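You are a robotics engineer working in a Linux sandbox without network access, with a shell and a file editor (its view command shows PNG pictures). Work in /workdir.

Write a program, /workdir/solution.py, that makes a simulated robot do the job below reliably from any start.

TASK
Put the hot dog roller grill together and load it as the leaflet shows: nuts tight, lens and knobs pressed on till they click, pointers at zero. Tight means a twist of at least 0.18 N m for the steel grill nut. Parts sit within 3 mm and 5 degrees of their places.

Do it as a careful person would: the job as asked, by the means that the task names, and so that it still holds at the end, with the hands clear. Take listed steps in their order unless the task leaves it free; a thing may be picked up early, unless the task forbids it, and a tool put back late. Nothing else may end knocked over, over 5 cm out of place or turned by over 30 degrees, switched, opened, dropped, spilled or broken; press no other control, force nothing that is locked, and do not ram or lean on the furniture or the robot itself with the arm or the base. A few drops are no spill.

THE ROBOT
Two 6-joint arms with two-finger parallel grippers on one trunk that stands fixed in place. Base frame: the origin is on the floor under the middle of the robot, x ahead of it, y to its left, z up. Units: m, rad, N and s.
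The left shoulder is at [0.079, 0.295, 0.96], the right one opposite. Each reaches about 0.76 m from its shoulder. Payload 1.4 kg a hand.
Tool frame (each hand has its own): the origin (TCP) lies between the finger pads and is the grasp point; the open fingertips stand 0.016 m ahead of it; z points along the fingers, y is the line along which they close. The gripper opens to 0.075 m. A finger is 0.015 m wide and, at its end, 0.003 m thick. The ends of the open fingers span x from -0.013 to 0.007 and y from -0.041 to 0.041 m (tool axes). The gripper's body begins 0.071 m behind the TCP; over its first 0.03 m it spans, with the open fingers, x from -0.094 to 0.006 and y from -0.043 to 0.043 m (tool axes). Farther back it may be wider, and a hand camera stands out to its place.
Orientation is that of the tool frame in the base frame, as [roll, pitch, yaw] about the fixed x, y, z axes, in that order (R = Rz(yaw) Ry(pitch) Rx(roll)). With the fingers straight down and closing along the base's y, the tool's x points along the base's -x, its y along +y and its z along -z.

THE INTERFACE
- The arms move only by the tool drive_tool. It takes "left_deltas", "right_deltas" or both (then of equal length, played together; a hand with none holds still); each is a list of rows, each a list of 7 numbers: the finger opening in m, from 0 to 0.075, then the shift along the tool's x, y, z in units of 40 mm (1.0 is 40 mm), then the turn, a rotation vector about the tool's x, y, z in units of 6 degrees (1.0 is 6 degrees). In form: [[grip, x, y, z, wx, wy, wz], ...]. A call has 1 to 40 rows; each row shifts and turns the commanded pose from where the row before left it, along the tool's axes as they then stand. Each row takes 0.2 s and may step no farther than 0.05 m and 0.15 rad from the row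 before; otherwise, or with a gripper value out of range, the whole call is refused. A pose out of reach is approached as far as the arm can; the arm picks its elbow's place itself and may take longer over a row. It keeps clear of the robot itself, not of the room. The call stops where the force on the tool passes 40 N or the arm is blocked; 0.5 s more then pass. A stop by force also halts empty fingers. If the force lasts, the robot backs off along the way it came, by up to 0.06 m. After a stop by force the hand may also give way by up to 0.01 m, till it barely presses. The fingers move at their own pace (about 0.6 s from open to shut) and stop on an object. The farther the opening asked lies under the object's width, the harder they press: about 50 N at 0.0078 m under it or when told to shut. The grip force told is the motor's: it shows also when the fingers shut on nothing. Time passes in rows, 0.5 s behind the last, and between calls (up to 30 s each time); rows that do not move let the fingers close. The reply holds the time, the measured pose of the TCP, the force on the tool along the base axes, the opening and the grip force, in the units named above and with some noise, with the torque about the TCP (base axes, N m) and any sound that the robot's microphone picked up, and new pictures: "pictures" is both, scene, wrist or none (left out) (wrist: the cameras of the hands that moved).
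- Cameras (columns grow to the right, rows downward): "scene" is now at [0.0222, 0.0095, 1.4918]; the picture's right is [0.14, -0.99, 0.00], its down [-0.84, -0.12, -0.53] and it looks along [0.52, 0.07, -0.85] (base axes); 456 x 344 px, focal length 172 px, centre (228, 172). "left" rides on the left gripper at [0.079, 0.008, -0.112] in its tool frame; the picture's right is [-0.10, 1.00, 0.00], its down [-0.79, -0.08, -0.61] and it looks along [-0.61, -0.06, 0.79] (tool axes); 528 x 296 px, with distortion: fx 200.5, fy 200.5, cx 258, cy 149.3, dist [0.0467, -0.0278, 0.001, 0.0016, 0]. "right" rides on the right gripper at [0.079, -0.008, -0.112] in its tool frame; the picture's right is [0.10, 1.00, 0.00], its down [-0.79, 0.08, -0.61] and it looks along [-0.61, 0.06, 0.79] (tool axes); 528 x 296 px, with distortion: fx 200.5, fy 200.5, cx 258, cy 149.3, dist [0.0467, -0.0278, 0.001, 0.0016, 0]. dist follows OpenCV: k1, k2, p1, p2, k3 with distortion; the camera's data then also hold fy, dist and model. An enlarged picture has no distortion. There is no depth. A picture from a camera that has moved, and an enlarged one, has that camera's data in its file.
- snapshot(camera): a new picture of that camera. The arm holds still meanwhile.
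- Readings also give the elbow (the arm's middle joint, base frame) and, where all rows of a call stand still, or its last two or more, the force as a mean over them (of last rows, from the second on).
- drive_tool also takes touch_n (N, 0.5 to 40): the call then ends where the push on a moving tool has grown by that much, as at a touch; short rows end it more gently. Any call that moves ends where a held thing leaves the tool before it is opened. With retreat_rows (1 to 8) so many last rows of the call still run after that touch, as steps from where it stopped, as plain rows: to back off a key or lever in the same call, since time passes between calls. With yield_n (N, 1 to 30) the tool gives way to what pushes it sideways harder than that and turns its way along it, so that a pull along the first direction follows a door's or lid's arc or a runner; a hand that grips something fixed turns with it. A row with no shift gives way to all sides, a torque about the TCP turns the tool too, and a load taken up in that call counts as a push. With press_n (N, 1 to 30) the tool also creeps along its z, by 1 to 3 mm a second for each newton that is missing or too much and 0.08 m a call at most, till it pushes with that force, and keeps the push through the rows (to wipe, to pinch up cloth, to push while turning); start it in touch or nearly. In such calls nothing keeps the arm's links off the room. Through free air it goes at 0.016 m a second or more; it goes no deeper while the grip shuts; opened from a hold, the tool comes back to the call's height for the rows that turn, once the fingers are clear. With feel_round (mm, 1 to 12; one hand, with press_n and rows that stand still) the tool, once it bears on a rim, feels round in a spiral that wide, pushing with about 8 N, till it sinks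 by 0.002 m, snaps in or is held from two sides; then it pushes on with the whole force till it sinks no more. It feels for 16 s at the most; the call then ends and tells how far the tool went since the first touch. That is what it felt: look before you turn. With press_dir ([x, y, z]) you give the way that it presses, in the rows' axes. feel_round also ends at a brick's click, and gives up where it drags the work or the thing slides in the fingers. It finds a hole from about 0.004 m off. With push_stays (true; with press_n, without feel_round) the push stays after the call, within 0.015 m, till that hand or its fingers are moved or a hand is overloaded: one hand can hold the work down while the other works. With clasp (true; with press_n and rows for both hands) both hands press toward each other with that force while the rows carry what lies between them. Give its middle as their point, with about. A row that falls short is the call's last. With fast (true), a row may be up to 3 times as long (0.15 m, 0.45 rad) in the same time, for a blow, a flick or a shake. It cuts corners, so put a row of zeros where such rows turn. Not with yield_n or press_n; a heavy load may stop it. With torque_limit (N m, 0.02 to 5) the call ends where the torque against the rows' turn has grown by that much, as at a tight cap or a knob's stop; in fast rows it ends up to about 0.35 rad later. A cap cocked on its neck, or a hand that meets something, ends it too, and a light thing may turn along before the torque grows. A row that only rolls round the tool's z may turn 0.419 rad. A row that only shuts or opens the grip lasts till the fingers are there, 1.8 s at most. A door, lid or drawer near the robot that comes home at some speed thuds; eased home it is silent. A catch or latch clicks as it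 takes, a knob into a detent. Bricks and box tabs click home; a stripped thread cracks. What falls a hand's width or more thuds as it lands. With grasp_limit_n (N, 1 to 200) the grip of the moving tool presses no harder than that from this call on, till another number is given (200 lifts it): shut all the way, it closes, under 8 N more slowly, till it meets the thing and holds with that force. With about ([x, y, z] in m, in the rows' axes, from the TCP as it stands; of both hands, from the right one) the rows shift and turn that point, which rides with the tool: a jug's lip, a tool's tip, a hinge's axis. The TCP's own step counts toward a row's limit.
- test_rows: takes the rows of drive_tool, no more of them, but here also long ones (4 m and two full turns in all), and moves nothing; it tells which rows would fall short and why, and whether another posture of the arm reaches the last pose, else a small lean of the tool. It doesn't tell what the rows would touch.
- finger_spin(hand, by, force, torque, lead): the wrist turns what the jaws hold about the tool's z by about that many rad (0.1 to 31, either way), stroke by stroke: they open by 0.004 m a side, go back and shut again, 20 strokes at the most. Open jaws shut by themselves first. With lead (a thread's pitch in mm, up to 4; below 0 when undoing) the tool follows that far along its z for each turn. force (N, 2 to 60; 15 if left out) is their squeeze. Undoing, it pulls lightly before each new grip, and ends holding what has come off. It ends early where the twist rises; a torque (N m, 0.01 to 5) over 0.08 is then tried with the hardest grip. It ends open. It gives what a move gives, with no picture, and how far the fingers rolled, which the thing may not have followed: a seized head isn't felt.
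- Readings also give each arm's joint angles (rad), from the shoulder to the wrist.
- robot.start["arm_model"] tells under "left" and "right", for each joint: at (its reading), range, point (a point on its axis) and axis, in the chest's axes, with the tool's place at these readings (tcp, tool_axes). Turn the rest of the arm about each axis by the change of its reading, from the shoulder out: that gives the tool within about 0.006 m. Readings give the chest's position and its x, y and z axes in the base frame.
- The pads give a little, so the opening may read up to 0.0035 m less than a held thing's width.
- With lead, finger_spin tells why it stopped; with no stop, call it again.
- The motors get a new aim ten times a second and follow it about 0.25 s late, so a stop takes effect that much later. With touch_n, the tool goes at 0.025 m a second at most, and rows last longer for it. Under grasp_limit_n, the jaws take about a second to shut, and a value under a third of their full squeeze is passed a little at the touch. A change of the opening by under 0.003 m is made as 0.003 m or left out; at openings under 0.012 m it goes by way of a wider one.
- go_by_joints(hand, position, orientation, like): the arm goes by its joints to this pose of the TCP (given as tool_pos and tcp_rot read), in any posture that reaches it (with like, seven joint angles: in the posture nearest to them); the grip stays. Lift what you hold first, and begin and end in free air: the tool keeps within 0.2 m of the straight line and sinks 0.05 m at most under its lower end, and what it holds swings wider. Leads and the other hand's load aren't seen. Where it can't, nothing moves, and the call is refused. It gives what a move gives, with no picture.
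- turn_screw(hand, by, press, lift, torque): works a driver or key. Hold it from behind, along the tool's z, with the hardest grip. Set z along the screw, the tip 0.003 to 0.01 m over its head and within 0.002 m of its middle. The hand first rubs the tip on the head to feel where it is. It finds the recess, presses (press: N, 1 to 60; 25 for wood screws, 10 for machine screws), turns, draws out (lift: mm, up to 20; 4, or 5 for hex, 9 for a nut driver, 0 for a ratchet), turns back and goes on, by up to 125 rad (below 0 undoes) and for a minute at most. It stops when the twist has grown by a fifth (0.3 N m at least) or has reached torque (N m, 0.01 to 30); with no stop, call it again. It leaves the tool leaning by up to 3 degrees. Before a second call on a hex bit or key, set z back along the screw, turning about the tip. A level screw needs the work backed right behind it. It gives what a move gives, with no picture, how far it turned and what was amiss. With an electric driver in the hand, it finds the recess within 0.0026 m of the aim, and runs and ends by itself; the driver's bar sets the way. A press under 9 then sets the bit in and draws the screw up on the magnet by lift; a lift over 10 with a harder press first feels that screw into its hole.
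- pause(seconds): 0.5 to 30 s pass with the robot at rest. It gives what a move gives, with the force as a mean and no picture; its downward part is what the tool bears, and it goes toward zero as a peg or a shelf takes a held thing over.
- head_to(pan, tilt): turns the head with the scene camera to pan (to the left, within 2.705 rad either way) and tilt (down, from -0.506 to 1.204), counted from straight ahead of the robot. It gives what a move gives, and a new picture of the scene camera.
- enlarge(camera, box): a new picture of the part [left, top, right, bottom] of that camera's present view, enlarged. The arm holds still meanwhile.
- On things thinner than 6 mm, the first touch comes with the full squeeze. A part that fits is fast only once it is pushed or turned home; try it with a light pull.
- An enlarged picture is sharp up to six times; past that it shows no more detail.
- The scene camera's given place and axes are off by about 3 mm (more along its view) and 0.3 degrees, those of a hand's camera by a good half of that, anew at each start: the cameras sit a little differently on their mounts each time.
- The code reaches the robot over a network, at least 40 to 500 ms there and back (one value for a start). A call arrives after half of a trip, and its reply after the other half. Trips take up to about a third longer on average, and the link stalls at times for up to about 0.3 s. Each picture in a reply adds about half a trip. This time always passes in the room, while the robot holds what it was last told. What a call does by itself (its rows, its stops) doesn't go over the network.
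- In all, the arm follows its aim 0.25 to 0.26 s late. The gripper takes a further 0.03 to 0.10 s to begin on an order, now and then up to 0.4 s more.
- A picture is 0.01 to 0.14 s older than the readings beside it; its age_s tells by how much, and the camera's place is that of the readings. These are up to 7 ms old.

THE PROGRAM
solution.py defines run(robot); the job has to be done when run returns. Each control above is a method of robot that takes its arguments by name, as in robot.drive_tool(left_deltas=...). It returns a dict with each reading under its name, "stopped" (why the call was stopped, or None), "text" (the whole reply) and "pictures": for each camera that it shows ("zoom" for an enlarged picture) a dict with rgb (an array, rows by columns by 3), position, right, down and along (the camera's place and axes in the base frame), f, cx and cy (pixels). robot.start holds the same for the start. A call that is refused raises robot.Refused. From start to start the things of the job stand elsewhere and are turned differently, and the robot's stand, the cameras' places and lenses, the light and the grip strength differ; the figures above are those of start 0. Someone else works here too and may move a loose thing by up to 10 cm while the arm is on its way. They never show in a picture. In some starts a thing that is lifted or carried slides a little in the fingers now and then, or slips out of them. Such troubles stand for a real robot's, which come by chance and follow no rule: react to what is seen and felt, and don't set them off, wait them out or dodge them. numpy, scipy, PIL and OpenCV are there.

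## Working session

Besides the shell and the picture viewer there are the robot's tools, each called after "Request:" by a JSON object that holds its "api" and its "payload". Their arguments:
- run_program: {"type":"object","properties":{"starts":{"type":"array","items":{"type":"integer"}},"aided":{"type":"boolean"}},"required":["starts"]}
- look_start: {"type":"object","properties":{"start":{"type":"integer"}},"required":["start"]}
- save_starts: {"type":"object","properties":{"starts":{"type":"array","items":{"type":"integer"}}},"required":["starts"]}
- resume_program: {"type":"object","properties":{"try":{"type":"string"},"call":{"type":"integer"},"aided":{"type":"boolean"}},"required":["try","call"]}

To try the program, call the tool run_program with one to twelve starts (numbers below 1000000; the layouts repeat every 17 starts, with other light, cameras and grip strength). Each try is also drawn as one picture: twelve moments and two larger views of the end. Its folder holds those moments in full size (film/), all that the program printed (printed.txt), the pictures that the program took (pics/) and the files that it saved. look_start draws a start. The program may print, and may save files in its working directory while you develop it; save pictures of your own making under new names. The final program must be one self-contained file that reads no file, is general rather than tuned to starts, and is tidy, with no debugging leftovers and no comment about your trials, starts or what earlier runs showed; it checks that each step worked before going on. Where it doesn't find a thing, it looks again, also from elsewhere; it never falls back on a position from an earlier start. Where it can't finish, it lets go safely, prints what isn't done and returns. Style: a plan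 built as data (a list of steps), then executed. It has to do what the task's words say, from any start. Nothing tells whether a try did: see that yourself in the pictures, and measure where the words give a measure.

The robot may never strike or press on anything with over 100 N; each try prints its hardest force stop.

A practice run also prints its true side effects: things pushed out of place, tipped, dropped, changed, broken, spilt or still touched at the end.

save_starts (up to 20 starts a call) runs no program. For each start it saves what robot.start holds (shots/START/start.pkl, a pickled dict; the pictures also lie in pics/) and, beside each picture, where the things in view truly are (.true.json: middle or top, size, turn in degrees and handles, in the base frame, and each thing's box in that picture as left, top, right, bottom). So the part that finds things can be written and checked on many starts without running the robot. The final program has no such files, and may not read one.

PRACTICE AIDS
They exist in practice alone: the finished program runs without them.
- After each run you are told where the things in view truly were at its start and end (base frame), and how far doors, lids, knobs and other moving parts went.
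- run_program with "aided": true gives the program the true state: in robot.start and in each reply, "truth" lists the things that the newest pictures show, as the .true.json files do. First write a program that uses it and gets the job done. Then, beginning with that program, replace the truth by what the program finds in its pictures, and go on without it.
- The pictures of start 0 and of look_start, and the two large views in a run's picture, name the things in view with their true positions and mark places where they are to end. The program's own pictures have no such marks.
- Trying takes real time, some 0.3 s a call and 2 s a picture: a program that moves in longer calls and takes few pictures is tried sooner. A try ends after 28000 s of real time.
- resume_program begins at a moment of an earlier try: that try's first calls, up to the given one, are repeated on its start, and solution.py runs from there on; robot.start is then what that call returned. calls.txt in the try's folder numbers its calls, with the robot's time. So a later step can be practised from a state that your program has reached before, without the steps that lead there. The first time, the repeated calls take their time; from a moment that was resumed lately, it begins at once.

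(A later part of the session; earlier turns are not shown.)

```bash
cd /workdir; cat src/i_scene*
```

```text
# ---------------------------------------------------------------- the scene

NEIGHBOURS = neighbours_shape()


@dataclass(eq=False)
class Thing:
    kind: Kind
    T: np.ndarray
    doubt: np.ndarray  # covariance of T
    placed: bool = False
    astray: bool = False  # it lies on the grill, but not as it should
    fast: bool = False  # it has snapped onto its post
    misses: int = 0  # how often a hand has not found it where it seemed to be
    blocks: int = 0  # how often it has not gone into its place

    def opening(self):
        """The opening (mm) at which the fingers come down around it."""
        return self.kind.width + (5 if self.astray else 2 * self.kind.play)


class Scene:
    """Where everything is believed to be."""

    def __init__(self, grill, leaflet):
        self.grill, self.leaflet, self.things = grill, leaflet, []
        self.mistakes, self.vain_pulls = [], []
        self.fixtures = [(LEAFLET, leaflet), (NEIGHBOURS, leaflet)]

    def loose(self, kind):
        """The things of a kind that are still to be placed; one that has gone astray comes before all others."""
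        things = [thing for thing in self.things if thing.kind is kind and not thing.placed]
        return [thing for thing in things if thing.astray] or things

    def move_grill(self, T):
        for thing in self.things:
            if thing.placed or thing.astray:
                thing.T = T @ inv(self.grill) @ thing.T
        self.grill = T

    def solids(self, but=()):
        things = [(thing.kind.shape, thing.T) for thing in self.things if thing not in but]
        return [(GRILL, self.grill), *self.fixtures, *things]

    @contextmanager
    def supposing(self, thing, T, *shapes):
        """For a while, the thing lies at T and further shapes are in the way."""
        before = thing.T, self.fixtures
        thing.T, self.fixtures = T, self.fixtures + [(shape, np.eye(4)) for shape in shapes]
        try:
            yield
        finally:
            thing.T, self.fixtures = before

    def gap(self, points, most, but=()):
        """For each set of points, its least distance from the table and from all that stands on it."""
        flat = points.reshape(-1, 3)
        gaps = np.minimum(flat[:, 2] - TABLE_Z + MM, most)
        for shape, T in self.solids(but):
            corners = apply(T, np.concatenate(shape.corners))
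            near = np.flatnonzero(flat[:, 2] < corners[:, 2].max() + most)
            gaps[near] = np.minimum(gaps[near], shape.gap(apply(inv(T), flat[near]), most))
        return gaps.reshape(points.shape[:-1]).min(axis=-1, initial=most)

    def room(self, thing, poses, most):
        """The room beside a thing at each of many poses on the table."""
        return self.gap(apply(shifted(poses, most * EZ), thing.kind.shape.surface()), most, [thing])

    def clearance(self, arm, q, opening, most=0.008, but=()):
        """The room around the arm and what it holds, at each set of joint readings."""
        elbow, wrist, tool = (arm.base(arm.x) @ T for T in links(arm.side, q + arm.x[arm.JOINTS] + arm.x[arm.PLAY]))
        parts = [(apply(tool, finger_points(opening)), 0), (apply(tool, body_points(opening)), 0.008),
                 (np.linspace(elbow[:, :3, 3], wrist[:, :3, 3], 6, axis=1), 0.045)]
        if arm.held and arm.held not in but:
            parts.append((apply(tool @ arm.in_hand(), arm.held.kind.shape.surface()), 0))
        return np.min([self.gap(points, most + bulk, [arm.held, *but]) - bulk for points, bulk in parts], axis=0)

    def opening_for(self, arm, q, thing):
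        """The widest of the openings at which the fingers around a thing have the most room."""
        openings = (thing.kind.width + np.linspace(5, 2 * thing.kind.play, 6)) * MM
        rooms = np.array([self.clearance(arm, q[None], opening, 0.003, [thing])[0] for opening in openings])
        return openings[rooms > rooms.max() - 0.5 * MM][-1]

    def spots(self, but=()):
        """Points on the table, 3 mm apart, where nothing known stands."""
        x, y = np.arange(-0.338, 0.19, 0.003), np.arange(-0.53, 0.53, 0.003)
        spots = apply(self.leaflet, np.c_[tuple(grid(x, y, [0]))])
        for shape, T in self.solids()[:2]:
            spots = spots[shape.gap(apply(inv(T), spots + 0.02 * EZ), 0.01) > 0.005]
        for T in self.mistakes:
            spots = spots[norm((spots - T[:3, 3])[:, :2]) > 0.008]
        for thing in self.things:
            spots = spots if thing in but else spots[~covered(thing.kind, thing.T, spots)]
        return spots

    def places(self, thing, near):
        """Poses on the table, around a point, at which a thing would lie clear of all else."""
        x, y, yaw = grid(*[np.arange(-0.18, 0.181, 0.015)] * 2, np.arange(0, thing.kind.period or 1, 15) * DEG)
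        places = at(x + near[0], y + near[1], TABLE_Z + thing.kind.lying()) @ turn(EZ, yaw)
        places = places[(inv(self.leaflet) @ places)[:, 0, 3] > thing.kind.face[0] * MM - 0.34]
        corners = apply(shifted(places, 0.008 * EZ), np.concatenate(thing.kind.shape.corners)[:8])
        places = places[self.gap(corners, 0.008, [thing]) > 0.006]
        return places[self.room(thing, places, 0.008) > 0.006]


# ---------------------------------------------------------------- planning

def route(scene, arm, goal):
    """A way in joint space to the goal that draws the arm up and in as far as it needs to stay clear."""
    ends = np.array([arm.q, goal])
    drawn_in = (READY - ends) * (0, 1, 1, 1, 1, 0)
    best = None
    for shares in itertools.product((0, 0.2, 0.45, 0.8), repeat=2):
        if best and sum(shares) > best[0]:
            continue
        path = np.array([ends[0], *(ends + drawn_in * np.array(shares)[:, None]), ends[1]])
        q = np.concatenate([np.linspace(a, b, n, endpoint=False) for a, b, n in zip(path, path[1:], (4, 22, 4))])
        tools = forward(arm.side, np.r_[ends, q])[:, :3, 3]
        wanted = np.minimum(0.035, 0.004 + 0.3 * norm(tools[2:, None] - tools[:2]).min(axis=1))
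        short = (wanted - scene.clearance(arm, q, max(arm.opening, arm.width), 0.035)).clip(0)
        cost = sum(shares) + ((short / 0.005) ** 2).sum()
        if not best or cost < best[0]:
            best = cost, path[1:]
    return best[1]


def rate_tools(scene, arm, tools, opening, lift, but=(), least=4, brushing=np.inf):
    """The cost of bringing the open hand down to each of many poses; infinite out of reach.

    The arm has to have least mm of its range left; brushing is the cost of a finger's touching something.
    """
    flat = tools.reshape(-1, 4, 4)
    q, room = arm.solve(flat)
    room = np.minimum(room, arm.solve(shifted(flat, lift * MM * EZ))[1] + 0.003) / MM
    costs = np.full(len(flat), np.inf)
    rows = np.flatnonzero(room > least)
    for part in np.array_split(rows, len(rows) // 300 + 1) if len(rows) else ():
        clear = scene.clearance(arm, q[part], opening * MM, but=but) / MM
        costs[part] = 0.1 * (6 - clear).clip(0) ** 2 + np.where(clear > 0.3, 0, brushing) + 25 / room[part]
    return costs.reshape(tools.shape[:-2])


def lean(tools):
    """How far (degrees) the line between the fingers is from level."""
    return np.abs(np.arcsin(tools[..., 2, 1].clip(-1, 1))) / DEG


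def cheapest(tools, costs):
    """For each hold (the last axis of costs), its best pose of the tool and the cost of that."""
    tools, costs = tools.reshape(-1, *tools.shape[-3:]), costs.reshape(-1, costs.shape[-1])
    best = costs.argmin(axis=0), np.arange(costs.shape[1])
    return tools[best], costs[best]


def rate_drops(scene, arm, thing, home, holds, **limits):
    """For each hold, the best pose of the tool with the thing at home, and its cost."""
    kind, held = thing.kind, arm.held
    tools = home @ kind.twins[:, None] @ holds
    with scene.supposing(thing, home):
        arm.held = None
        costs = rate_tools(scene, arm, tools, kind.width + 5, kind.entry + 8, **limits)
        arm.held = held
    return cheapest(tools, costs + (lean(tools) / 25) ** 2)


def rate_picks(scene, arm, thing, holds):
    """For each hold, the best pose of the tool on the thing where it lies, and its cost."""
    kind = thing.kind
    pads = pose(p=apply(holds, [(0, 0, 0.01)])[:, 0])
    gripped = thing.T @ kind.twins[:, None, None] @ pads @ kind.twists[:, None] @ inv(pads)
    tools = gripped @ holds
    costs = rate_tools(scene, arm, tools, thing.opening(), 20, brushing=10 if thing.astray else np.inf)
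    costs += (lean(tools) / 20) ** 2
    costs += (norm(offset(np.eye(4), kind.twists))[:, None] / (15 * DEG)) ** 2
    twisted = np.isfinite(costs) & (norm(offset(np.eye(4), kind.twists)) > DEG)[:, None]
    costs[twisted] += np.where(scene.room(thing, gripped[twisted], 5 * MM) > 0, 0, np.inf)
    return cheapest(tools, costs)


def short_of_middle(holds):
    """How far each hold lies from the middle of the thing, toward the side from which the hand comes."""
    return np.einsum("ij,ij->i", holds[:, :3, 3], unit(holds[:, :3, 0] * (1, 1, 0)))


def rate_holds(holds):
    """Holds near the middle of a thing and from above are the surer ones."""
    return (short_of_middle(holds) / 0.04) ** 2 + (np.arccos(-holds[:, 2, 2]) / (35 * DEG)) ** 2


@dataclass
class Choice:
    """The holds among which an arm may choose, and what each costs."""
    arm: Arm
    holds: np.ndarray
    costs: np.ndarray

    def best(self, count, outer=False):
        """The cheapest holds; with outer, those that leave room for a second hand come first."""
        order = np.argsort(self.costs - 100 * outer * short_of_middle(self.holds))
        order = order[:min(count, np.isfinite(self.costs).sum())]
        return Choice(self.arm, self.holds[order], self.costs[order])

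    def reach(self, kind, poses):
        """For each pose of a thing, the room that is left in the arm's range at the easiest of the holds."""
        return np.array([self.arm.solve(T @ kind.twins[:, None] @ self.holds)[1].max() for T in poses])


@dataclass
class Grasp:
    arm: Arm
    thing: Thing
    hold: np.ndarray
    tool: np.ndarray
    cost: float


@dataclass
class Relay:
    """One hand takes a thing as it can and brings it to a place, where the next takes it as it should."""
    first: Grasp
    tool: np.ndarray
    second: Choice
    in_air: bool
    cost: float


@dataclass
class Pull:
    """A shut fingertip comes down at the tool pose start and draws a thing along by the shift way, to the pose end."""
    arm: Arm
    thing: Thing
    start: np.ndarray
    way: np.ndarray
    push: float
    end: np.ndarray
    cost: float


def least(plans):
    """The cheapest of the plans that can be carried out, or None."""
    return min([plan for plan in plans if plan and np.isfinite(plan.cost)], key=lambda plan: plan.cost, default=None)


def final_holds(scene, arm, thing, home):
    """The holds with which an arm can put a thing at home."""
    holds = thing.kind.holds
    return Choice(arm, holds, rate_holds(holds) + rate_drops(scene, arm, thing, home, holds)[1]).best(160)


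def plan_grasp(scene, thing, choice):
    if not len(choice.holds):
        return None
    tools, costs = rate_picks(scene, choice.arm, thing, choice.holds)
    i = (costs + choice.costs).argmin()
    return least([Grasp(choice.arm, thing, choice.holds[i], tools[i], costs[i] + choice.costs[i])])


def plan_relay(scene, giver, thing, second, in_air):
    """The best way to set a thing down elsewhere on the table, or to pass it from hand to hand in the air."""
    kind = thing.kind
    if not len(second.holds) or (giver is second.arm if in_air else kind.stand):
        return None
    first = Choice(giver, kind.holds, rate_picks(scene, giver, thing, kind.holds)[1] + rate_holds(kind.holds))
    first, taker = first.best(12 if in_air else 40, in_air), second.best(20, in_air)
    if not len(first.holds):
        return None
    x, y, yaw = grid((0.34, 0.4), (-0.06, 0, 0.06), (-20, 0, 20))
    places = at(x, y, TABLE_Z + 0.18) @ turn(EZ, (90 + yaw) * DEG) if in_air else scene.places(thing, thing.T[:, 3])
    reach = np.minimum(first.reach(kind, places), taker.reach(kind, places))
    order = np.argsort(norm(places[:, :2, 3] - thing.T[:2, 3]) - 15 * np.minimum(reach, 0.03))
    relays = []
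    for place in places[order[reach[order] > 0.004][:40]]:
        tools, costs = rate_drops(scene, giver, thing, place, first.holds)
        for i in np.argsort(costs + first.costs)[:4 if in_air else 1]:
            if np.isfinite(costs[i]):
                hand = [arm_shape(giver.side, inverse(giver.side, tools[i])[0], kind.width * MM)] * in_air
                with scene.supposing(thing, place, *hand):
                    grasp = plan_grasp(scene, thing, taker)
                if grasp:
                    grasp, cost = plan_grasp(scene, thing, Choice(giver, first.holds[[i]], first.costs[[i]])), grasp.cost
                    relays.append(Relay(grasp, tools[i], second, in_air, first.costs[i] + costs[i] + cost))
        if len(relays) > 11:
            break
    return least(relays)


def fingertip_poses(arm, point, tilts, turns):
    """Poses of the shut hand, tilted away from the shoulder, with its lowest corner on a point; and their costs."""
    side, tilt, roll = grid((-25, 0, 25), tilts, turns)
    toward = np.arctan2(*(point - shoulder(arm.side))[1::-1])
    tools = turn(EZ, toward + side * DEG) @ FINGERS_DOWN @ turn(EY, -tilt * DEG) @ turn(EZ, roll * DEG)
    corners = apply(tools, finger_points(0)[:20])
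    lowest = corners[np.arange(len(tools)), corners[..., 2].argmin(axis=1)]
    return shifted(tools, point - lowest), (tilt / 45) ** 4 + (side / 40) ** 2


def drawn(T, catch, way, radius):
    """The poses that a thing passes as it slides on the table, caught at a point of its own and drawn along way."""
    poses, step = [T], way / 8
    for _ in range(8):
        r = T[:3, :3] @ catch
        shift = (radius ** 2 * step + (r @ step) * r) / (radius ** 2 + r @ r)
        T = nudged(T, np.r_[shift, np.cross(r, shift) / radius ** 2])
        poses.append(T)
    return np.array(poses)


def ways_to_draw(arm, thing):
    """Where a fingertip comes down, its way, how hard it presses on top (0 at an edge) and the poses that result."""
    kind, radius = thing.kind, 0.62 * np.hypot(*thing.kind.face[:2]) * MM
    for (*catch, x, y), slant, far in itertools.product(kind.catches, (-15, 0, 15), (0.02, 0.035, 0.05, 0.07, 0.1)):
        point, inward = apply(thing.T, catch), thing.T[:3, :3] @ (x, y, 0)
        way = far * apply(turn(EZ, slant * DEG), inward if x or y else unit((shoulder(arm.side) - point) * (1, 1, 0)))
        poses = drawn(thing.T, np.multiply(catch, (1, 1, 0)), way, radius)
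        if not (x or y):
            yield point, way, 4, poses
        elif poses[-1, :3, :3] @ (x, y, 0) @ way > np.cos(30 * DEG) * far:
            yield point - 0.01 * unit(way), way + 0.008 * unit(way), 0, poses


def plan_pull(scene, arm, thing, final):
    """The pull after which a thing is best to take, or else the one that brings it nearest."""
    kind, options, pulls = thing.kind, [], []
    anyhow = Choice(arm, kind.holds, rate_holds(kind.holds) + 10)
    tilted = Choice(arm, kind.holds, np.abs(np.arccos(-kind.holds[:, 2, 2]) - 35 * DEG)).best(30)
    for point, way, push, poses in ways_to_draw(arm, thing):
        reach = [min(choice.reach(kind, poses[-1:])[0], 0.025) for choice in (final, tilted) if len(choice.holds)]
        options.append((10 * norm(way) + 3 * push - np.mean(reach) * 150, point, way, push, poses))
    for cost, point, way, push, poses in sorted(options, key=lambda option: option[0]):
        room = scene.room(thing, poses[1:], 5 * MM).min()
        if room < min(MM, scene.room(thing, poses[:1], 5 * MM)[0]):
            continue
        turns = (-60, -45, -30, 30, 45, 60) if push else (-90, -60, 0, 60, 90)
        tools, costs = fingertip_poses(arm, point, np.arange(20, 66, 5), turns)
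        for shift in (0 * way, way):
            costs = costs + rate_tools(scene, arm, shifted(tools, shift), 0, 15, [thing]) / 2
        for vain in scene.vain_pulls:
            costs = costs + 15 * np.exp(-norm(offset(vain, tools) / np.repeat((0.02, 25 * DEG), 3)) ** 2)
        if np.isfinite(costs.min()):
            with scene.supposing(thing, poses[-1]):
                grasp = plan_grasp(scene, thing, final) or plan_grasp(scene, thing, anyhow)
            cost += costs.min() - room / (3 * MM) + (grasp.cost if grasp else 40) / 2
            pulls.append(Pull(arm, thing, tools[costs.argmin()], way, push, poses[-1], cost))
        if len(pulls) == 16:
            break
    return least(pulls)


def plan_fetch(scene, arms, things, home, lenience):
    """The next thing to do to get one of the things into a hand that can put it at home."""
    finals = [final_holds(scene, arm, things[0], home) for arm in arms]
    allowed = min(final.costs.min(initial=np.inf) for final in finals) + lenience
    grasp = least(plan_grasp(scene, thing, final) for thing in things for final in finals)
    if grasp and grasp.cost < allowed + 8:
        return grasp
    if things[0].astray:
        return grasp
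    ways = list(itertools.product(things, arms, finals))
    relay = least(plan_relay(scene, arm, thing, final, False) for thing, arm, final in ways)
    if not relay and not grasp:
        relay = least(plan_relay(scene, arm, thing, final, True) for thing, arm, final in ways)
    if relay and relay.cost < allowed + 20:
        return relay
    return least(plan_pull(scene, arm, thing, final) for thing, arm, final in ways if arm is final.arm) or grasp or relay


def plan_press(scene, arm, thing, top):
    """The pose at which an arm's shut fingertips best press on the top of a thing."""
    tools, costs = fingertip_poses(arm, top, (15, 20, 25), [0])
    costs = costs * 10 + rate_tools(scene, arm, tools, 0, 20, [thing]) + 3 * (not arm.calibrated)
    return Grasp(arm, thing, None, tools[costs.argmin()], costs.min() + norm(arm.tool()[:3, 3] - top))


def plan_strokes(scene, arm, nut):
    """The longest clockwise stroke about a nut's axis that the hand can make, as poses of the tool."""
    tilt, yaw = np.arange(10, 41, 5), np.arange(56, -57, -8)
    toward = np.arctan2(*(nut.T[:3, 3] - shoulder(arm.side))[1::-1]) / DEG
    tools = at(*nut.T[:3, 3]) @ pinch((0, 0, 12), toward + yaw, tilt[:, None], 5)
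    able = np.isfinite(rate_tools(scene, arm, tools, 50, 10, [nut], 9))
    runs = [list(run) for row in zip(tools, able) for ok, run in itertools.groupby(zip(*row), lambda p: p[1]) if ok]
    return np.array([tool for tool, _ in max(runs, key=len, default=[])])
```

```bash
cd /workdir; sed -n 1,300p src/j_job.py
```

```text
# ---------------------------------------------------------------- looking for things with the head

class Lookout:
    """Builds the scene from the head's pictures, and keeps it up to date."""

    def __init__(self, robot):
        self.robot, self.head, self.scene = robot, Head(robot), None
        self.arms = [Arm(robot, side) for side in SIDES]

    def travel(self, arm, q):
        """Swing an arm to the given joint angles, with the other one out of its way."""
        for other in self.arms:
            if other is not arm and not other.held and min(norm(other.q - PARKED), norm(other.q - RAISED)) > 0.2:
                other.swing(route(self.scene, other, PARKED), 0.035)
        arm.swing(route(self.scene, arm, q), 0.025 if arm.held else 0.035)

    def bulk(self):
        """The parts of the robot, as screens for the head's views."""
        return [(shape, np.eye(4), 0.008) for shape in (CHEST, *[arm.shape() for arm in self.arms])]

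    def head_screens(self):
        placed = [(thing.kind.shape, thing.T) for thing in self.scene.things if thing.placed]
        return [(shape, T, 0.002) for shape, T in self.scene.solids()[:2] + placed] + self.bulk()

    def clear_view(self, points):
        """Take the arms out of the head's way."""
        for arm in self.arms:
            postures = arm.q, PARKED, RAISED
            hidden = [arm_shape(arm.side, q).hides(self.head.wide.camera[:3, 3], points, 0.01).mean() for q in postures]
            best = np.argmin(np.add(hidden, (0, 0.01, 0.02)))
            if best:
                self.travel(arm, postures[best])

    def panorama(self):
        self.clear_view(self.scene.spots()[::37])
        return stitch(self.head.tiles(self.scene.leaflet), self.scene.leaflet, (-0.42, 0.24), (-0.6, 0.6))

    def survey(self):
        """Find the grill and all the parts."""
        for arm in self.arms:
            arm.swing([PARKED], 0.035)
        grill = self.head.find_grill()
        self.scene = Scene(grill, self.head.find_leaflet(grill))
        view, screens = self.panorama(), self.head_screens()
        for kind in KINDS:
            for T in search(kind, view, self.scene.spots(), screens, kind.count):
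                self.scene.things.append(Thing(kind, T, resting(kind, T, 2.5, 1.5)))
                self.scene.fixtures += [(kind.stand, level(T, T[2, 3]))] if kind.stand else []

    def sight(self, kind, view, spots, screens):
        """Add to the scene a thing of the kind that a view shows at one of the spots. Returns it, or None."""
        stands = [place for shape, place in self.scene.fixtures if shape is kind.stand]
        for T in search(kind, view, spots, screens, 1, stands):
            thing = Thing(kind, T, resting(kind, T, 3, 2))
            if stands and not any(in_row(T, place) for place in stands):
                ray = T[:3, 3] - view.camera[:3, 3]
                lower = ray * (kind.lying() - kind.rest * MM) / ray[2]
                thing.T = shifted(T, lower * (self.scene.room(thing, shifted(T, lower)[None], MM)[0] > 0))
                thing.doubt += spread((0, 0, 2), (0, 2, 0), T)
                thing.doubt[:3, :3] += 0.3 * np.outer(lower, lower)
            self.scene.things.append(thing)
            return thing
        return None

    def find_again(self, thing):
        """Look for a thing near where it was, and return it. If it isn't there, it is lost until a wider search."""
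        scene, middle = self.scene, level(thing.T, TABLE_Z)[:3, 3]
        self.clear_view(padded(middle, 0.1))
        scene.things.remove(thing)
        scene.mistakes += [thing.T] * (thing.misses > 2)
        spots = scene.spots()
        found = self.sight(thing.kind, self.head.view(padded(middle, 0.2)), spots[norm(spots - middle) < 0.15],
                           self.head_screens())
        if found and norm(offset(thing.T, found.T)[:2]) < 0.008:
            found.misses = thing.misses
        return found

    def overview(self):
        """The head's view of the grill, with its camera set right by the grill's edges."""
        grill = self.scene.grill
        view = self.head.view(padded(apply(grill, np.concatenate(GRILL.corners)), 0.01))
        view.screens = self.bulk()
        parts = [(thing.kind.shape, thing.T, MM) for thing in self.scene.things if thing.placed]
        fit = locate(GRILL, grill, spread(2, 0.3), [view], parts, enough=0.45)
        if fit.share < 0.25 and fit.count > 60:
            raise Trouble("the grill isn't where it was")
        view.camera = grill @ inv(fit.T) @ view.camera
        return view

    def follow_grill(self):
        """Find the grill again, if it has been moved."""
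        try:
            self.overview()
        except Trouble:
            grill = self.scene.grill
            self.clear_view(padded(grill[:3, 3], 0.15))
            view = self.head.view(padded(grill[:3, 3], 0.25))
            fit = locate(GRILL, grill, spread((50, 50, 0.5), (0.1, 0.1, 8)), [view], self.bulk(), samples=12000)
            if fit.share > 0.35:
                self.scene.move_grill(level(fit.T, TABLE_Z))


# ---------------------------------------------------------------- handling things

class Hands(Lookout):
    """Takes things up and puts them down, guided by the hands' cameras."""

    # Where to aim at each try to seat a part: mm along and across the camera's view.
    SEEKING = (0, 0), (0, 0), (1.2, 0), (-1.2, 0), (0, 1.2), (0, -1.2), (2.4, 0), (-2.4, 0)

    def __init__(self, robot):
        super().__init__(robot)
        self.thing = None  # the one that is being fetched or carried

    def travel_to(self, arm, tool):
        self.travel(arm, arm.solve(tool)[0])

    def hover(self, arm, target, tilt, roll, far):
        """Point the open hand at a target from about so far, tilted away from the shoulder and rolled (degrees)."""
        toward = np.arctan2(*(target - shoulder(arm.side))[1::-1])
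        more, back = grid(np.arange(0, 31, 5), np.arange(0, 0.3, 0.03))
        tools = (at(*target) @ turn(EZ, toward) @ FINGERS_DOWN @ turn(EY, -(tilt + more) * DEG)
                 @ turn(EZ, roll * DEG) @ at(z=-far - back))
        q, room = arm.solve(tools)
        able = (room > 0.01) & (self.scene.clearance(arm, q, 0.075, 0.05) > 0.045)
        if able.any():
            arm.opening = 0.075
            self.travel(arm, q[np.where(able, more / 200 + back, np.inf).argmin()])

    # -- looking with the hands

    def screens(self, arm, but=()):
        """All that may hide something from a hand's camera, except for the given things and shapes."""
        near = [(hand_shape(arm.width), arm.tool())] + ([(arm.held.kind.shape, arm.load())] if arm.held else [])
        return ([(shape, T, 2 * MM) for shape, T in near if shape not in but]
                + [(shape, T, 0.5 * MM) for shape, T in self.scene.solids([arm.held, *but]) if shape not in but])

    def see_grill(self, arm, view, **search):
        fit = arm.observe(GRILL, lambda x: self.scene.grill, [view], spread(0.1, 0.03), self.screens(arm, [GRILL]),
                          0.35, **search)
        if not fit:
            self.overview()
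        return fit

    def calibrate(self, arm):
        """Learn where the hand's camera sits, and how the arm's readings differ from its true pose."""
        if arm.calibrated:
            return
        target, fits = apply(self.scene.grill, (-0.02, 0, 0.05)), []
        for stance in ((25, 0, 0.22), (40, 60, 0.15), (25, -60, 0.15)):
            self.hover(arm, target, *stance)
            if not any(fits):
                view = arm.view(apply(arm.tool(), finger_points(arm.width)[:70]), 2)
                arm.observe(finger_outlines(arm.width), arm.tool, [view], spread(0.3, 0.2))
                self.see_grill(arm, arm.view(padded(target, 0.25)), samples=5000)
            fits.append(self.see_grill(arm, arm.view(apply(self.scene.grill, np.concatenate(GRILL.corners)))))
        if not any(fits):
            raise Trouble(f"the {arm.side} hand's camera doesn't make out the grill")
        arm.calibrated = True

    def see_thing(self, arm, thing):
        kind = thing.kind
        view = arm.view(padded(apply(thing.T, kind.shape.surface()), 0.012))
        fit = arm.observe(kind.shape, lambda x: thing.T, [view], thing.doubt, self.screens(arm, [thing]),
                          kind.plain - 0.05 * thing.misses)
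        if not fit:
            thing.misses += 1
            raise Trouble(f"the {kind.name} isn't where it was")
        thing.T = fit.T @ pointing(kind, view, fit.T)

    def see_held(self, arm, view=None):
        """Look how the load sits in the fingers, where it may have slid."""
        kind = arm.held.kind
        view = view or arm.view(padded(apply(arm.load(), kind.shape.surface()), 0.008))
        screens = [screen for screen in self.screens(arm) if screen[0] is not kind.shape]
        for slide in (1, 2.5, 7):
            arm.P[arm.GRIP, arm.GRIP] += spread((2, 0, 2), (0, 2.5 if kind.period else 1.5, 0)) * slide ** 2
            if arm.observe(kind.shape, arm.load, [view], spread(0.05, 0.03), screens, kind.plain, enough=0.9):
                arm.grip = arm.grip @ pointing(kind, view, arm.load())
                return
        arm.set_grip(arm.in_hand(), spread(2, 2))
        raise Trouble(f"the {kind.name} doesn't show in the fingers as it should")

    def see_from_above(self, arm):
        """Let the head tell where the load is along its length, which the hand's camera sees end on."""
        along = np.r_[0.0015 * arm.in_hand()[:3, 0], 0, 0, 0]
        arm.P[arm.GRIP, arm.GRIP] += np.outer(along, along)
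        arm.observe(arm.held.kind.shape, arm.load, [self.overview()], spread(0.6, 0.4), riding=False)

    def aim_at(self, arm, goal):
        """Look at the load and at the grill around its goal."""
        view = arm.view(padded(apply(np.array([arm.load(), goal]), arm.held.kind.shape.surface()), 0.025))
        self.see_held(arm, view)
        self.see_grill(arm, view)

    def find(self, kind):
        """The loose things of a kind. If none is known, the head searches the table, and then the hands do."""
        scene = self.scene
        if not scene.loose(kind):
            self.sight(kind, self.panorama(), scene.spots(), self.head_screens())
        for (y, x), arm in itertools.product(itertools.product((0.12, 0.36), (-0.25, -0.02)), self.arms):
            if not scene.loose(kind):
                target = apply(scene.leaflet, (x, SIDES[arm.side] * y, 0))
                self.calibrate(arm)
                self.hover(arm, target, 15, 0, 0.25)
                view, spots = arm.view(padded(target, 0.18)), scene.spots()
                self.sight(kind, view, spots[view.holds(view.project(spots), 20)], self.screens(arm))
        if not scene.loose(kind):
            raise Trouble(f"no {kind.name} is to be seen")
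        return scene.loose(kind)

    # -- getting hold of a thing

    def fetch(self, kind, home):
        """Get a thing of the kind into a hand that can put it at home. Returns that arm."""
        for done in range(10):
            plan = plan_fetch(self.scene, self.arms, self.find(kind), home, 2 * done)
            if not plan:
                self.thing = self.scene.loose(kind)[0]
                self.thing.misses += 2
                break
            arms = [plan.first.arm, plan.second.arm] if isinstance(plan, Relay) else [plan.arm]
            if all(arm.calibrated for arm in arms):
                with suppress(Replan):
                    {Grasp: self.pick, Relay: self.relay, Pull: self.pull}[type(plan)](plan)
            for arm in arms:
                self.calibrate(arm)
            if arms[-1].held:
                return arms[-1]
        raise Trouble(f"no hand gets hold of the {kind.name}")

    def approach(self, arm, thing, tool, opening):
        """Bring the hand over a pose on a thing and look. Returns that pose as the thing truly lies."""
        self.thing, on_thing, arm.opening = thing, inv(thing.T) @ tool, opening
        self.travel_to(arm, arm.above(tool, 0.045))
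        self.see_thing(arm, thing)
        change, tool = offset(tool, thing.T @ on_thing), thing.T @ on_thing
        spoilt = norm(change[:3]) > 0.015 or norm(change[3:]) > 15 * DEG or arm.solve(tool)[1] < 3 * MM
        if spoilt and not any(other.held for other in self.arms):
            raise Replan(f"the {thing.kind.name} lies otherwise")
        return tool

    def pull(self, pull):
        arm, thing = pull.arm, pull.thing
        start, before = self.approach(arm, thing, pull.start, 0), thing.T
        arm.settle(arm.above(start, 0.016), 1.5, 3, 2, 3)
        arm.settle(start, 2.5, 2, 3, 2)
        for share in (0.33, 0.67, 1):
            miss = arm.move(shifted(start, share * pull.way), 0.005, push=-pull.push * EZ)
            arm.correct(miss * (1, 1, 1, 0, 0, 0), 0.5)
        arm.move(shifted(start, pull.way), 0.005)
        arm.relax()
        arm.move(shifted(arm.tool(), 0.03 * EZ - 0.004 * unit(pull.way)))
        thing.T = pull.end
        found = self.find_again(thing)
        if found and norm(offset(before, found.T)[:3]) < norm(offset(before, pull.end)[:3]) / 4:
            self.scene.vain_pulls.append(start)

    def take_hold(self, grasp):
        """Shut the fingers on a thing where it lies."""
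        arm, thing, kind = grasp.arm, grasp.thing, grasp.thing.kind
        opening = self.scene.opening_for(arm, arm.solve(grasp.tool)[0], thing) if thing.astray else thing.opening() * MM
        tool = self.approach(arm, thing, grasp.tool, opening)
        arm.correct(arm.move(arm.above(tool, 0.02)))
        for higher in (0, 0.0025):
            arm.settle(shifted(tool, higher * EZ), 1.5, 1.2, 1.0, 3 if thing.astray else 5)
            miss = offset(np.eye(4), inv(tool) @ arm.tool()) * (1, 0, 1, 0, 1, 0)
            if norm(miss[:3]) > 0.006 + higher:
                raise Trouble(f"the fingers don't get down to the {kind.name}")
            arm.jaws(0, grasp_limit_n=kind.squeeze)
            if arm.width < (kind.width + 3) * MM:
                break
            arm.jaws(opening)
        if not arm.grips(kind):
            thing.misses += 2
            raise Trouble(f"the fingers missed the {kind.name}")
        arm.held, arm.sounds = thing, ""
        arm.set_grip(inv(grasp.hold @ nudged(np.eye(4), miss)), spread((1, 0.6, 1), (1.5, 2, 1.5)))

    def pick(self, grasp, giver=None):
        """Take a thing up from where it lies, or from the other hand."""
        arm, thing = grasp.arm, grasp.thing
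        self.take_hold(grasp)
        if giver:
            self.release(giver)
            self.travel(giver, PARKED)
        arm.lead, height = np.zeros(6), 0.035 + thing.astray * thing.kind.entry * MM / 2
        arm.move(arm.above(arm.tool(), height), 0.008)
        thing.astray = thing.fast = False
        self.see_held(arm)

    def relay(self, relay):
        giver, thing = relay.first.arm, relay.first.thing
        self.pick(relay.first)
        if not relay.in_air:
            return self.set_down(giver, relay.tool @ inv(relay.first.hold))
        self.travel_to(giver, relay.tool)
        self.see_held(giver)
        thing.doubt = spread(3, 1.5)
        with self.scene.supposing(thing, giver.load(), giver.shape()):
```

```bash
cd /workdir; sed -n 300,600p src/j_job.py; cat src/k_plan.py
```

```text
        with self.scene.supposing(thing, giver.load(), giver.shape()):
            grasp = plan_grasp(self.scene, thing, relay.second)
            if not grasp:
                raise Trouble(f"the other hand can't take the {thing.kind.name} over")
            self.pick(grasp, giver)

    # -- putting it down

    def goal_for(self, arm, home):
        """Among the load's poses at home that look alike, the best for the arm; None if it reaches none."""
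        tool, cost = rate_drops(self.scene, arm, arm.held, home, inv(arm.in_hand())[None], least=1, brushing=20)
        return nearest_twin(arm.held.kind, home, tool[0] @ arm.in_hand()) if np.isfinite(cost[0]) else None

    def set_down(self, arm, place):
        def over(height):
            return arm.above(place @ inv(arm.in_hand()), height * MM)

        thing = arm.held
        self.travel_to(arm, over(35))
        with suppress(Trouble):
            self.see_held(arm)
        arm.settle(over(24), 1.5, 3, 1.5, 2)
        self.lower(arm, over, 22, 0)
        self.release(arm)
        thing.T = level(thing.T, place[2, 3])
        thing.doubt = resting(thing.kind, thing.T, 3, 2)

    def lay_aside(self, arm, for_good=False):
        """Put the load back where it lay, or else on a free place nearby."""
        thing = arm.held
        places = [thing.T] if thing.T[2, 3] < TABLE_Z + 0.03 else []
        if for_good or not thing.kind.stand:
            free = self.scene.places(thing, arm.load()[:, 3])
            places += list(free[np.argsort(norm(offset(arm.load(), free) * np.repeat((1, 0.05), 3)))[:800:4]])
        for place in places:
            goal = self.goal_for(arm, place)
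            if goal is not None:
                return self.set_down(arm, goal)

    def seat(self, arm, home):
        """Bring the load over its home and let it down there."""
        thing, kind, goal = arm.held, arm.held.kind, self.goal_for(arm, home)
        if goal is None:
            raise Trouble(f"the {kind.name} can't be brought to its place as it is held")
        ahead = unit((goal @ inv(arm.in_hand()))[:3, 0] * (1, 1, 0))

        def over(height):
            aside = np.dot(self.SEEKING[thing.blocks % len(self.SEEKING)], [ahead, np.cross(EZ, ahead)])
            aside -= kind.unguided * (aside @ goal[:3, 0]) * goal[:3, 0]
            return shifted(goal, (aside + height * EZ) * MM) @ inv(arm.in_hand())

        self.travel_to(arm, over(kind.entry + 24))
        for _ in range(3):
            self.aim_at(arm, goal)
            arm.correct(arm.move(over(kind.entry + 11)), 0.8)
            arm.settle(over(kind.entry + 5), 1.5, 2.5, 0.8, 3)
            self.aim_at(arm, goal)
            if kind.unguided or kind is GUARD:
                self.see_from_above(arm)
            arm.settle(over(kind.entry + 3), 0.7, 2.5, 0.5)
            if norm(offset(arm.tool(), over(0))[:2]) < 2.5 * MM:
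                if not kind.entry or self.lower(arm, over, kind.entry, kind.proud):
                    thing.fast = arm.heard_snap()
                    return
                thing.blocks += 1
            arm.move(over(kind.entry + 22), 0.008)
        raise Trouble(f"the {kind.name} doesn't go into its place")

    def lower(self, arm, over, height, floor):
        """Let the load down to the floor height in steps, pushing a little where it lags. False if it is blocked."""
        push, moment = 0, arm.moment
        while push < 5 and norm(arm.moment - moment) < 0.35:
            goal = max(height - 7, floor)
            miss = arm.move(over(goal), 0.003, push=-push * EZ)
            height, before = goal - miss[2] / MM, height
            if arm.heard_snap() or height < floor + 1.5 and push > arm.held.kind.weight:
                return True
            push += 1.2 * (before - height < 3 or goal == floor)
        return height < floor + 2.5

    def release(self, arm):
        """Open the fingers as far as there is room, and lift the hand off."""
        thing = arm.held
        thing.T, arm.held = arm.load(), None
        with suppress(Trouble):
            arm.relax()
        arm.jaws(self.scene.opening_for(arm, arm.q, thing), grasp_limit_n=200)
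        arm.move(arm.above(arm.tool(), 0.035), 0.008)

    # -- seeing whether it sits

    def measure(self, thing, home, views, screens):
        """Find in the views where a thing lies that should be at home. Returns the nudge by which it is off."""
        kind, goal = thing.kind, nearest_twin(thing.kind, home, thing.T)
        seated = spread((1.5, 1.5, 0.7), (0.7, 0.7, 1.5)) if kind.period else spread((0.4, 0.4, 2), (1, 1, 0.01))
        for doubt in (seated + kind.unguided * spread((2.5, 0, 0), 0, home), spread((12, 12, 5), 5)):
            fit, thing.doubt = locate(kind.shape, goal, doubt, views, screens), doubt
            if fit.share > kind.plain - 0.05 and fit.count > 10:
                thing.T = fit.T @ pointing(kind, views[0], fit.T)
                return offset(goal, thing.T)
        raise Trouble(f"the {kind.name} isn't at its place")

    def check(self, arm, thing, home):
        """Look with the hand and the head whether a thing sits at home."""
        view = arm.view(padded(apply(home, thing.kind.shape.surface()), 0.03))
        self.see_grill(arm, view)
        miss = self.measure(thing, home, [view, self.overview()], self.screens(arm, [thing]))
        far, askew = norm(miss[:3]) / MM, norm(miss[3:]) / DEG
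        if far > (4 if thing.kind is NUT else 2.8) or askew > 4.2:
            raise Trouble(f"the {thing.kind.name} sits {far:.1f} mm and {askew:.1f} degrees off")
        thing.T = nearest_twin(thing.kind, home, thing.T)

    def centre(self, thing, home):
        """Look with the head at both ends of a thing, and slide it along its length until it sits at home."""
        kind = thing.kind
        for _ in range(4):
            self.clear_view(apply(home, kind.shape.surface()))
            screens = [(shape, T, 0.5 * MM) for shape, T in self.scene.solids([thing])]
            miss = self.measure(thing, home, [self.overview()], screens)
            along = miss[:3] @ home[:3, 0] * home[:3, 0]
            if norm(miss[:3] - along) > 3.5 * MM or norm(miss[3:]) > 4.2 * DEG:
                break
            thing.T = shifted(nearest_twin(kind, home, thing.T), along)
            if norm(along) < 1.8 * MM:
                return
            grasp = least(plan_grasp(self.scene, thing, Choice(arm, kind.holds, rate_holds(kind.holds)))
                          for arm in self.arms if arm.calibrated)
            if grasp:
                self.take_hold(grasp)
                grasp.arm.settle(shifted(grasp.arm.tool(), -along), 0.6, 2.5, 2)
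                self.release(grasp.arm)
        raise Trouble(f"the {kind.name} sits {norm(miss[:3]) / MM:.1f} mm off")


# ---------------------------------------------------------------- the steps of the job

class Job(Hands):
    SNAP_PUSHES = 2, 6, 10, 14, 17, 20, 23, 26, 29  # N
    TIGHT = 0.3  # N m over the friction of a free nut; the task asks for 0.18

    def home(self, step):
        return self.scene.grill @ at(*np.multiply(step.place[:3], MM)) @ turn(EZ, step.place[3] * DEG)

    def carry_out(self, step, tries=8):
        """Put a part at the step's place and fasten it, trying again after each mishap."""
        self.thing = None
        for done in range(tries):
            try:
                if not (self.thing and self.thing.placed):
                    self.put(step)
                return getattr(self, step.fasten)(step, self.thing) if step.fasten else None
            except (Trouble, self.robot.Refused) as trouble:
                print(f"{step.name}: {trouble}")
            with suppress(Trouble, self.robot.Refused):
                self.recover(keep_hold=done % 2 == 0)
        raise Trouble("it went wrong too often")

    def put(self, step):
        """Put a loose part at the step's place."""
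        kind, home = step.kind, self.home(step)
        arm = next((arm for arm in self.arms if arm.held), None) or self.fetch(kind, shifted(home, step.drop * MM * EZ))
        thing = arm.held
        self.seat(arm, shifted(home, step.drop * MM * EZ))
        thing.astray = True
        self.release(arm)
        if kind.unguided:
            self.centre(thing, home)
        else:
            self.check(arm, thing, shifted(home, (0 if thing.fast else kind.proud) * MM * EZ))
        thing.placed, thing.astray = True, False

    def tighten(self, step, nut):
        """Screw a nut down, stroke by stroke, until it holds against the twist that makes it tight."""
        nut.T = shifted(self.home(step), MM * EZ)
        arm, tools = max([(arm, plan_strokes(self.scene, arm, nut)) for arm in self.arms], key=lambda p: len(p[1]))
        if len(tools) < 3:
            raise Trouble("no hand can turn the nut")
        self.calibrate(arm)
        arm.opening = 0.05
        self.travel_to(arm, arm.above(tools[0], 0.03))
        self.see_grill(arm, arm.view(padded(nut.T[:3, 3], 0.07)))
        arm.settle(tools[0], 1.5, 2, 1.5, 3)
        free, stiff = [0.05], False
        for _ in range(8 * 45 // (len(tools) - 1)):
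            if stiff and self.wring(arm, nut, self.TIGHT + np.median(free)):
                self.lift_off(arm, 0.05)
                return self.check(arm, nut, self.home(step))
            stiff = not stiff and not self.stroke(arm, nut, tools, free)
            reached = norm(offset(tools, arm.tool())[:, 3:]).argmin()
            miss = arm.follow(0.05, tools[reached::-1])
            arm.correct(miss, 0.4)
            if norm(miss[:3]) > 0.005:
                arm.settle(tools[0], 2, 3, 2, 3)
        raise Trouble("the nut doesn't get tight")

    def stroke(self, arm, nut, tools, free):
        """Give a nut one stroke with a light grip, and note the twist among the free ones. False if it resists."""
        try:
            miss = arm.follow(0, tools[1:], -1.5 * EZ, grasp_limit_n=24, torque_limit=0.15)
        except Trouble:
            return False
        if not arm.grips(NUT):
            raise Trouble("the fingers missed the nut")
        free.append(arm.twist_about(nut.T[:3, 3]))
        return free[-1] < np.median(free) + 0.1 and norm(miss[:2]) < 0.004

    def wring(self, arm, nut, twist):
        """Turn a nut on in small steps with the hardest grip. True once it has held against the twist."""
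        arm.jaws(0, grasp_limit_n=200)
        if not arm.grips(NUT):
            raise Trouble("the fingers missed the nut")
        arm.relax()
        start, felt = inv(nut.T) @ arm.tool(), []
        for angle in np.arange(1, 30) * 1.2 * DEG:
            arm.move(nut.T @ turn(EZ, -angle) @ start)
            felt.append(arm.twist_about(nut.T[:3, 3]))
            if min(felt[-2:]) > twist - 0.05 and felt[-1] > twist:
                return True
            if len(felt) > 6 and max(felt[-4:]) < twist / 2.5:
                break
        return False

    def press(self, step, thing):
        """Press a part onto its post with the shut fingertips until it snaps, unless it has done so as it went on."""
        if thing.fast:
            return
        home, thing.placed, thing.astray = self.home(step), False, True
        top = apply(home, (0, 0, np.concatenate(thing.kind.shape.corners)[:, 2].max() + thing.kind.proud * MM))
        plan = least(plan_press(self.scene, arm, thing, top) for arm in self.arms)
        if not plan:
            raise Trouble(f"no hand can press the {thing.kind.name} on")
        arm, tool = plan.arm, plan.tool
        self.calibrate(arm)
        arm.opening = 0
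        self.travel_to(arm, arm.above(tool, 0.025))
        self.see_grill(arm, arm.view(padded(top, 0.07)))
        arm.settle(arm.above(tool, 0.006), 1, 2.5, 1.5, 4)
        arm.sounds = ""
        for push in self.SNAP_PUSHES:
            miss = arm.move(tool, 0.005, push=-push * EZ)
            if arm.heard_snap() or norm(miss[:2]) > 0.008:
                break
        arm.move(tool, 0.012)
        arm.move(arm.above(tool, 0.035))
        if not arm.heard_snap():
            raise Trouble(f"the {thing.kind.name} hasn't clicked")
        self.check(arm, thing, home)
        thing.placed, thing.astray, thing.fast = True, False, True

    # -- after a mishap

    def lift_off(self, arm, opening):
        """Stop pushing, set the fingers and raise the hand."""
        with suppress(Trouble):
            arm.relax()
        arm.jaws(opening, **{"grasp_limit_n": 200} if opening else {})
        arm.move(arm.above(arm.tool(), 0.035), 0.008)

    def recover(self, keep_hold):
        """Take the hands clear of the work, and look for what is no longer where it was."""
        for arm in self.arms:
            if arm.held:
                with suppress(Trouble):
                    arm.jaws(0)
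                if not arm.grips(arm.held.kind):
                    arm.held.T, arm.held = arm.load(), None
            if arm.tool()[2, 3] < TABLE_Z + 0.15:
                around = not arm.held and arm.width > MM
                self.lift_off(arm, max(arm.opening, arm.width + 0.008 * (arm.squeeze > 1)) if around else 0)
        self.follow_grill()
        thing, holding = self.thing, [arm for arm in self.arms if arm.held]
        if holding and not keep_hold:
            self.lay_aside(holding[0])
        elif not holding and thing in self.scene.things and not thing.placed and (thing.misses or not thing.astray):
            self.find_again(thing)

    def withdraw(self):
        """Set down what the hands still hold, and take them clear."""
        for arm in self.arms if self.scene else ():
            with suppress(Trouble, self.robot.Refused):
                if arm.held:
                    self.lay_aside(arm, for_good=True)
                self.travel(arm, PARKED)


# ---------------------------------------------------------------- the plan

@dataclass
class Step:
    """Put a part of a kind at a place in the grill's frame (mm, degrees), and fasten it."""
    name: str
    kind: Kind
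    place: tuple
    fasten: str = ""  # the method of Job that fastens it
    drop: float = 0  # how far over its place it is aimed at


def make_plan():
    sides = ("left", 1), ("right", -1)
    return [
        Step("drip pan", PAN, (BED_X, 0, DECK_Z, 90)),
        *[Step(f"roller {i + 1}", ROLLER, (x, 0, AXLE_Z, 90)) for i, x in enumerate(SLOT_XS[::-1])],
        *[Step(f"{side} axle cover", COVER, (BED_X, j * STUD_Y, WALL_Z, 0)) for side, j in sides],
        *[Step(f"{side} nut", NUT, (BED_X, j * STUD_Y, WALL_Z + COVER_HEIGHT, 0), "tighten") for side, j in sides],
        Step("lens", LENS, (SHAFT_X, 0, DECK_Z, 0), "press"),
        *[Step(f"{side} knob", KNOB, (SHAFT_X, j * SHAFT_Y, DECK_Z, 0), "press") for side, j in sides],
        Step("splash guard", GUARD, (BRACKET_X, 0, DECK_Z + 2, 90)),
        *[Step(f"wiener {i + 1}", WIENER, (x - 15, 0, 90.7, 90), drop=5) for i, x in enumerate(SLOT_XS[:0:-1])],
    ]


def run(robot):
    job, plan = Job(robot), make_plan()
    try:
        job.survey()
        while plan:
            job.carry_out(plan[0])
            plan.pop(0)
        print("The grill is put together and loaded.")
    except (Trouble, robot.Refused) as trouble:
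        print(f"Stopped: {trouble}. Not done: {', '.join(step.name for step in plan)}.")
    finally:
        job.withdraw()
```

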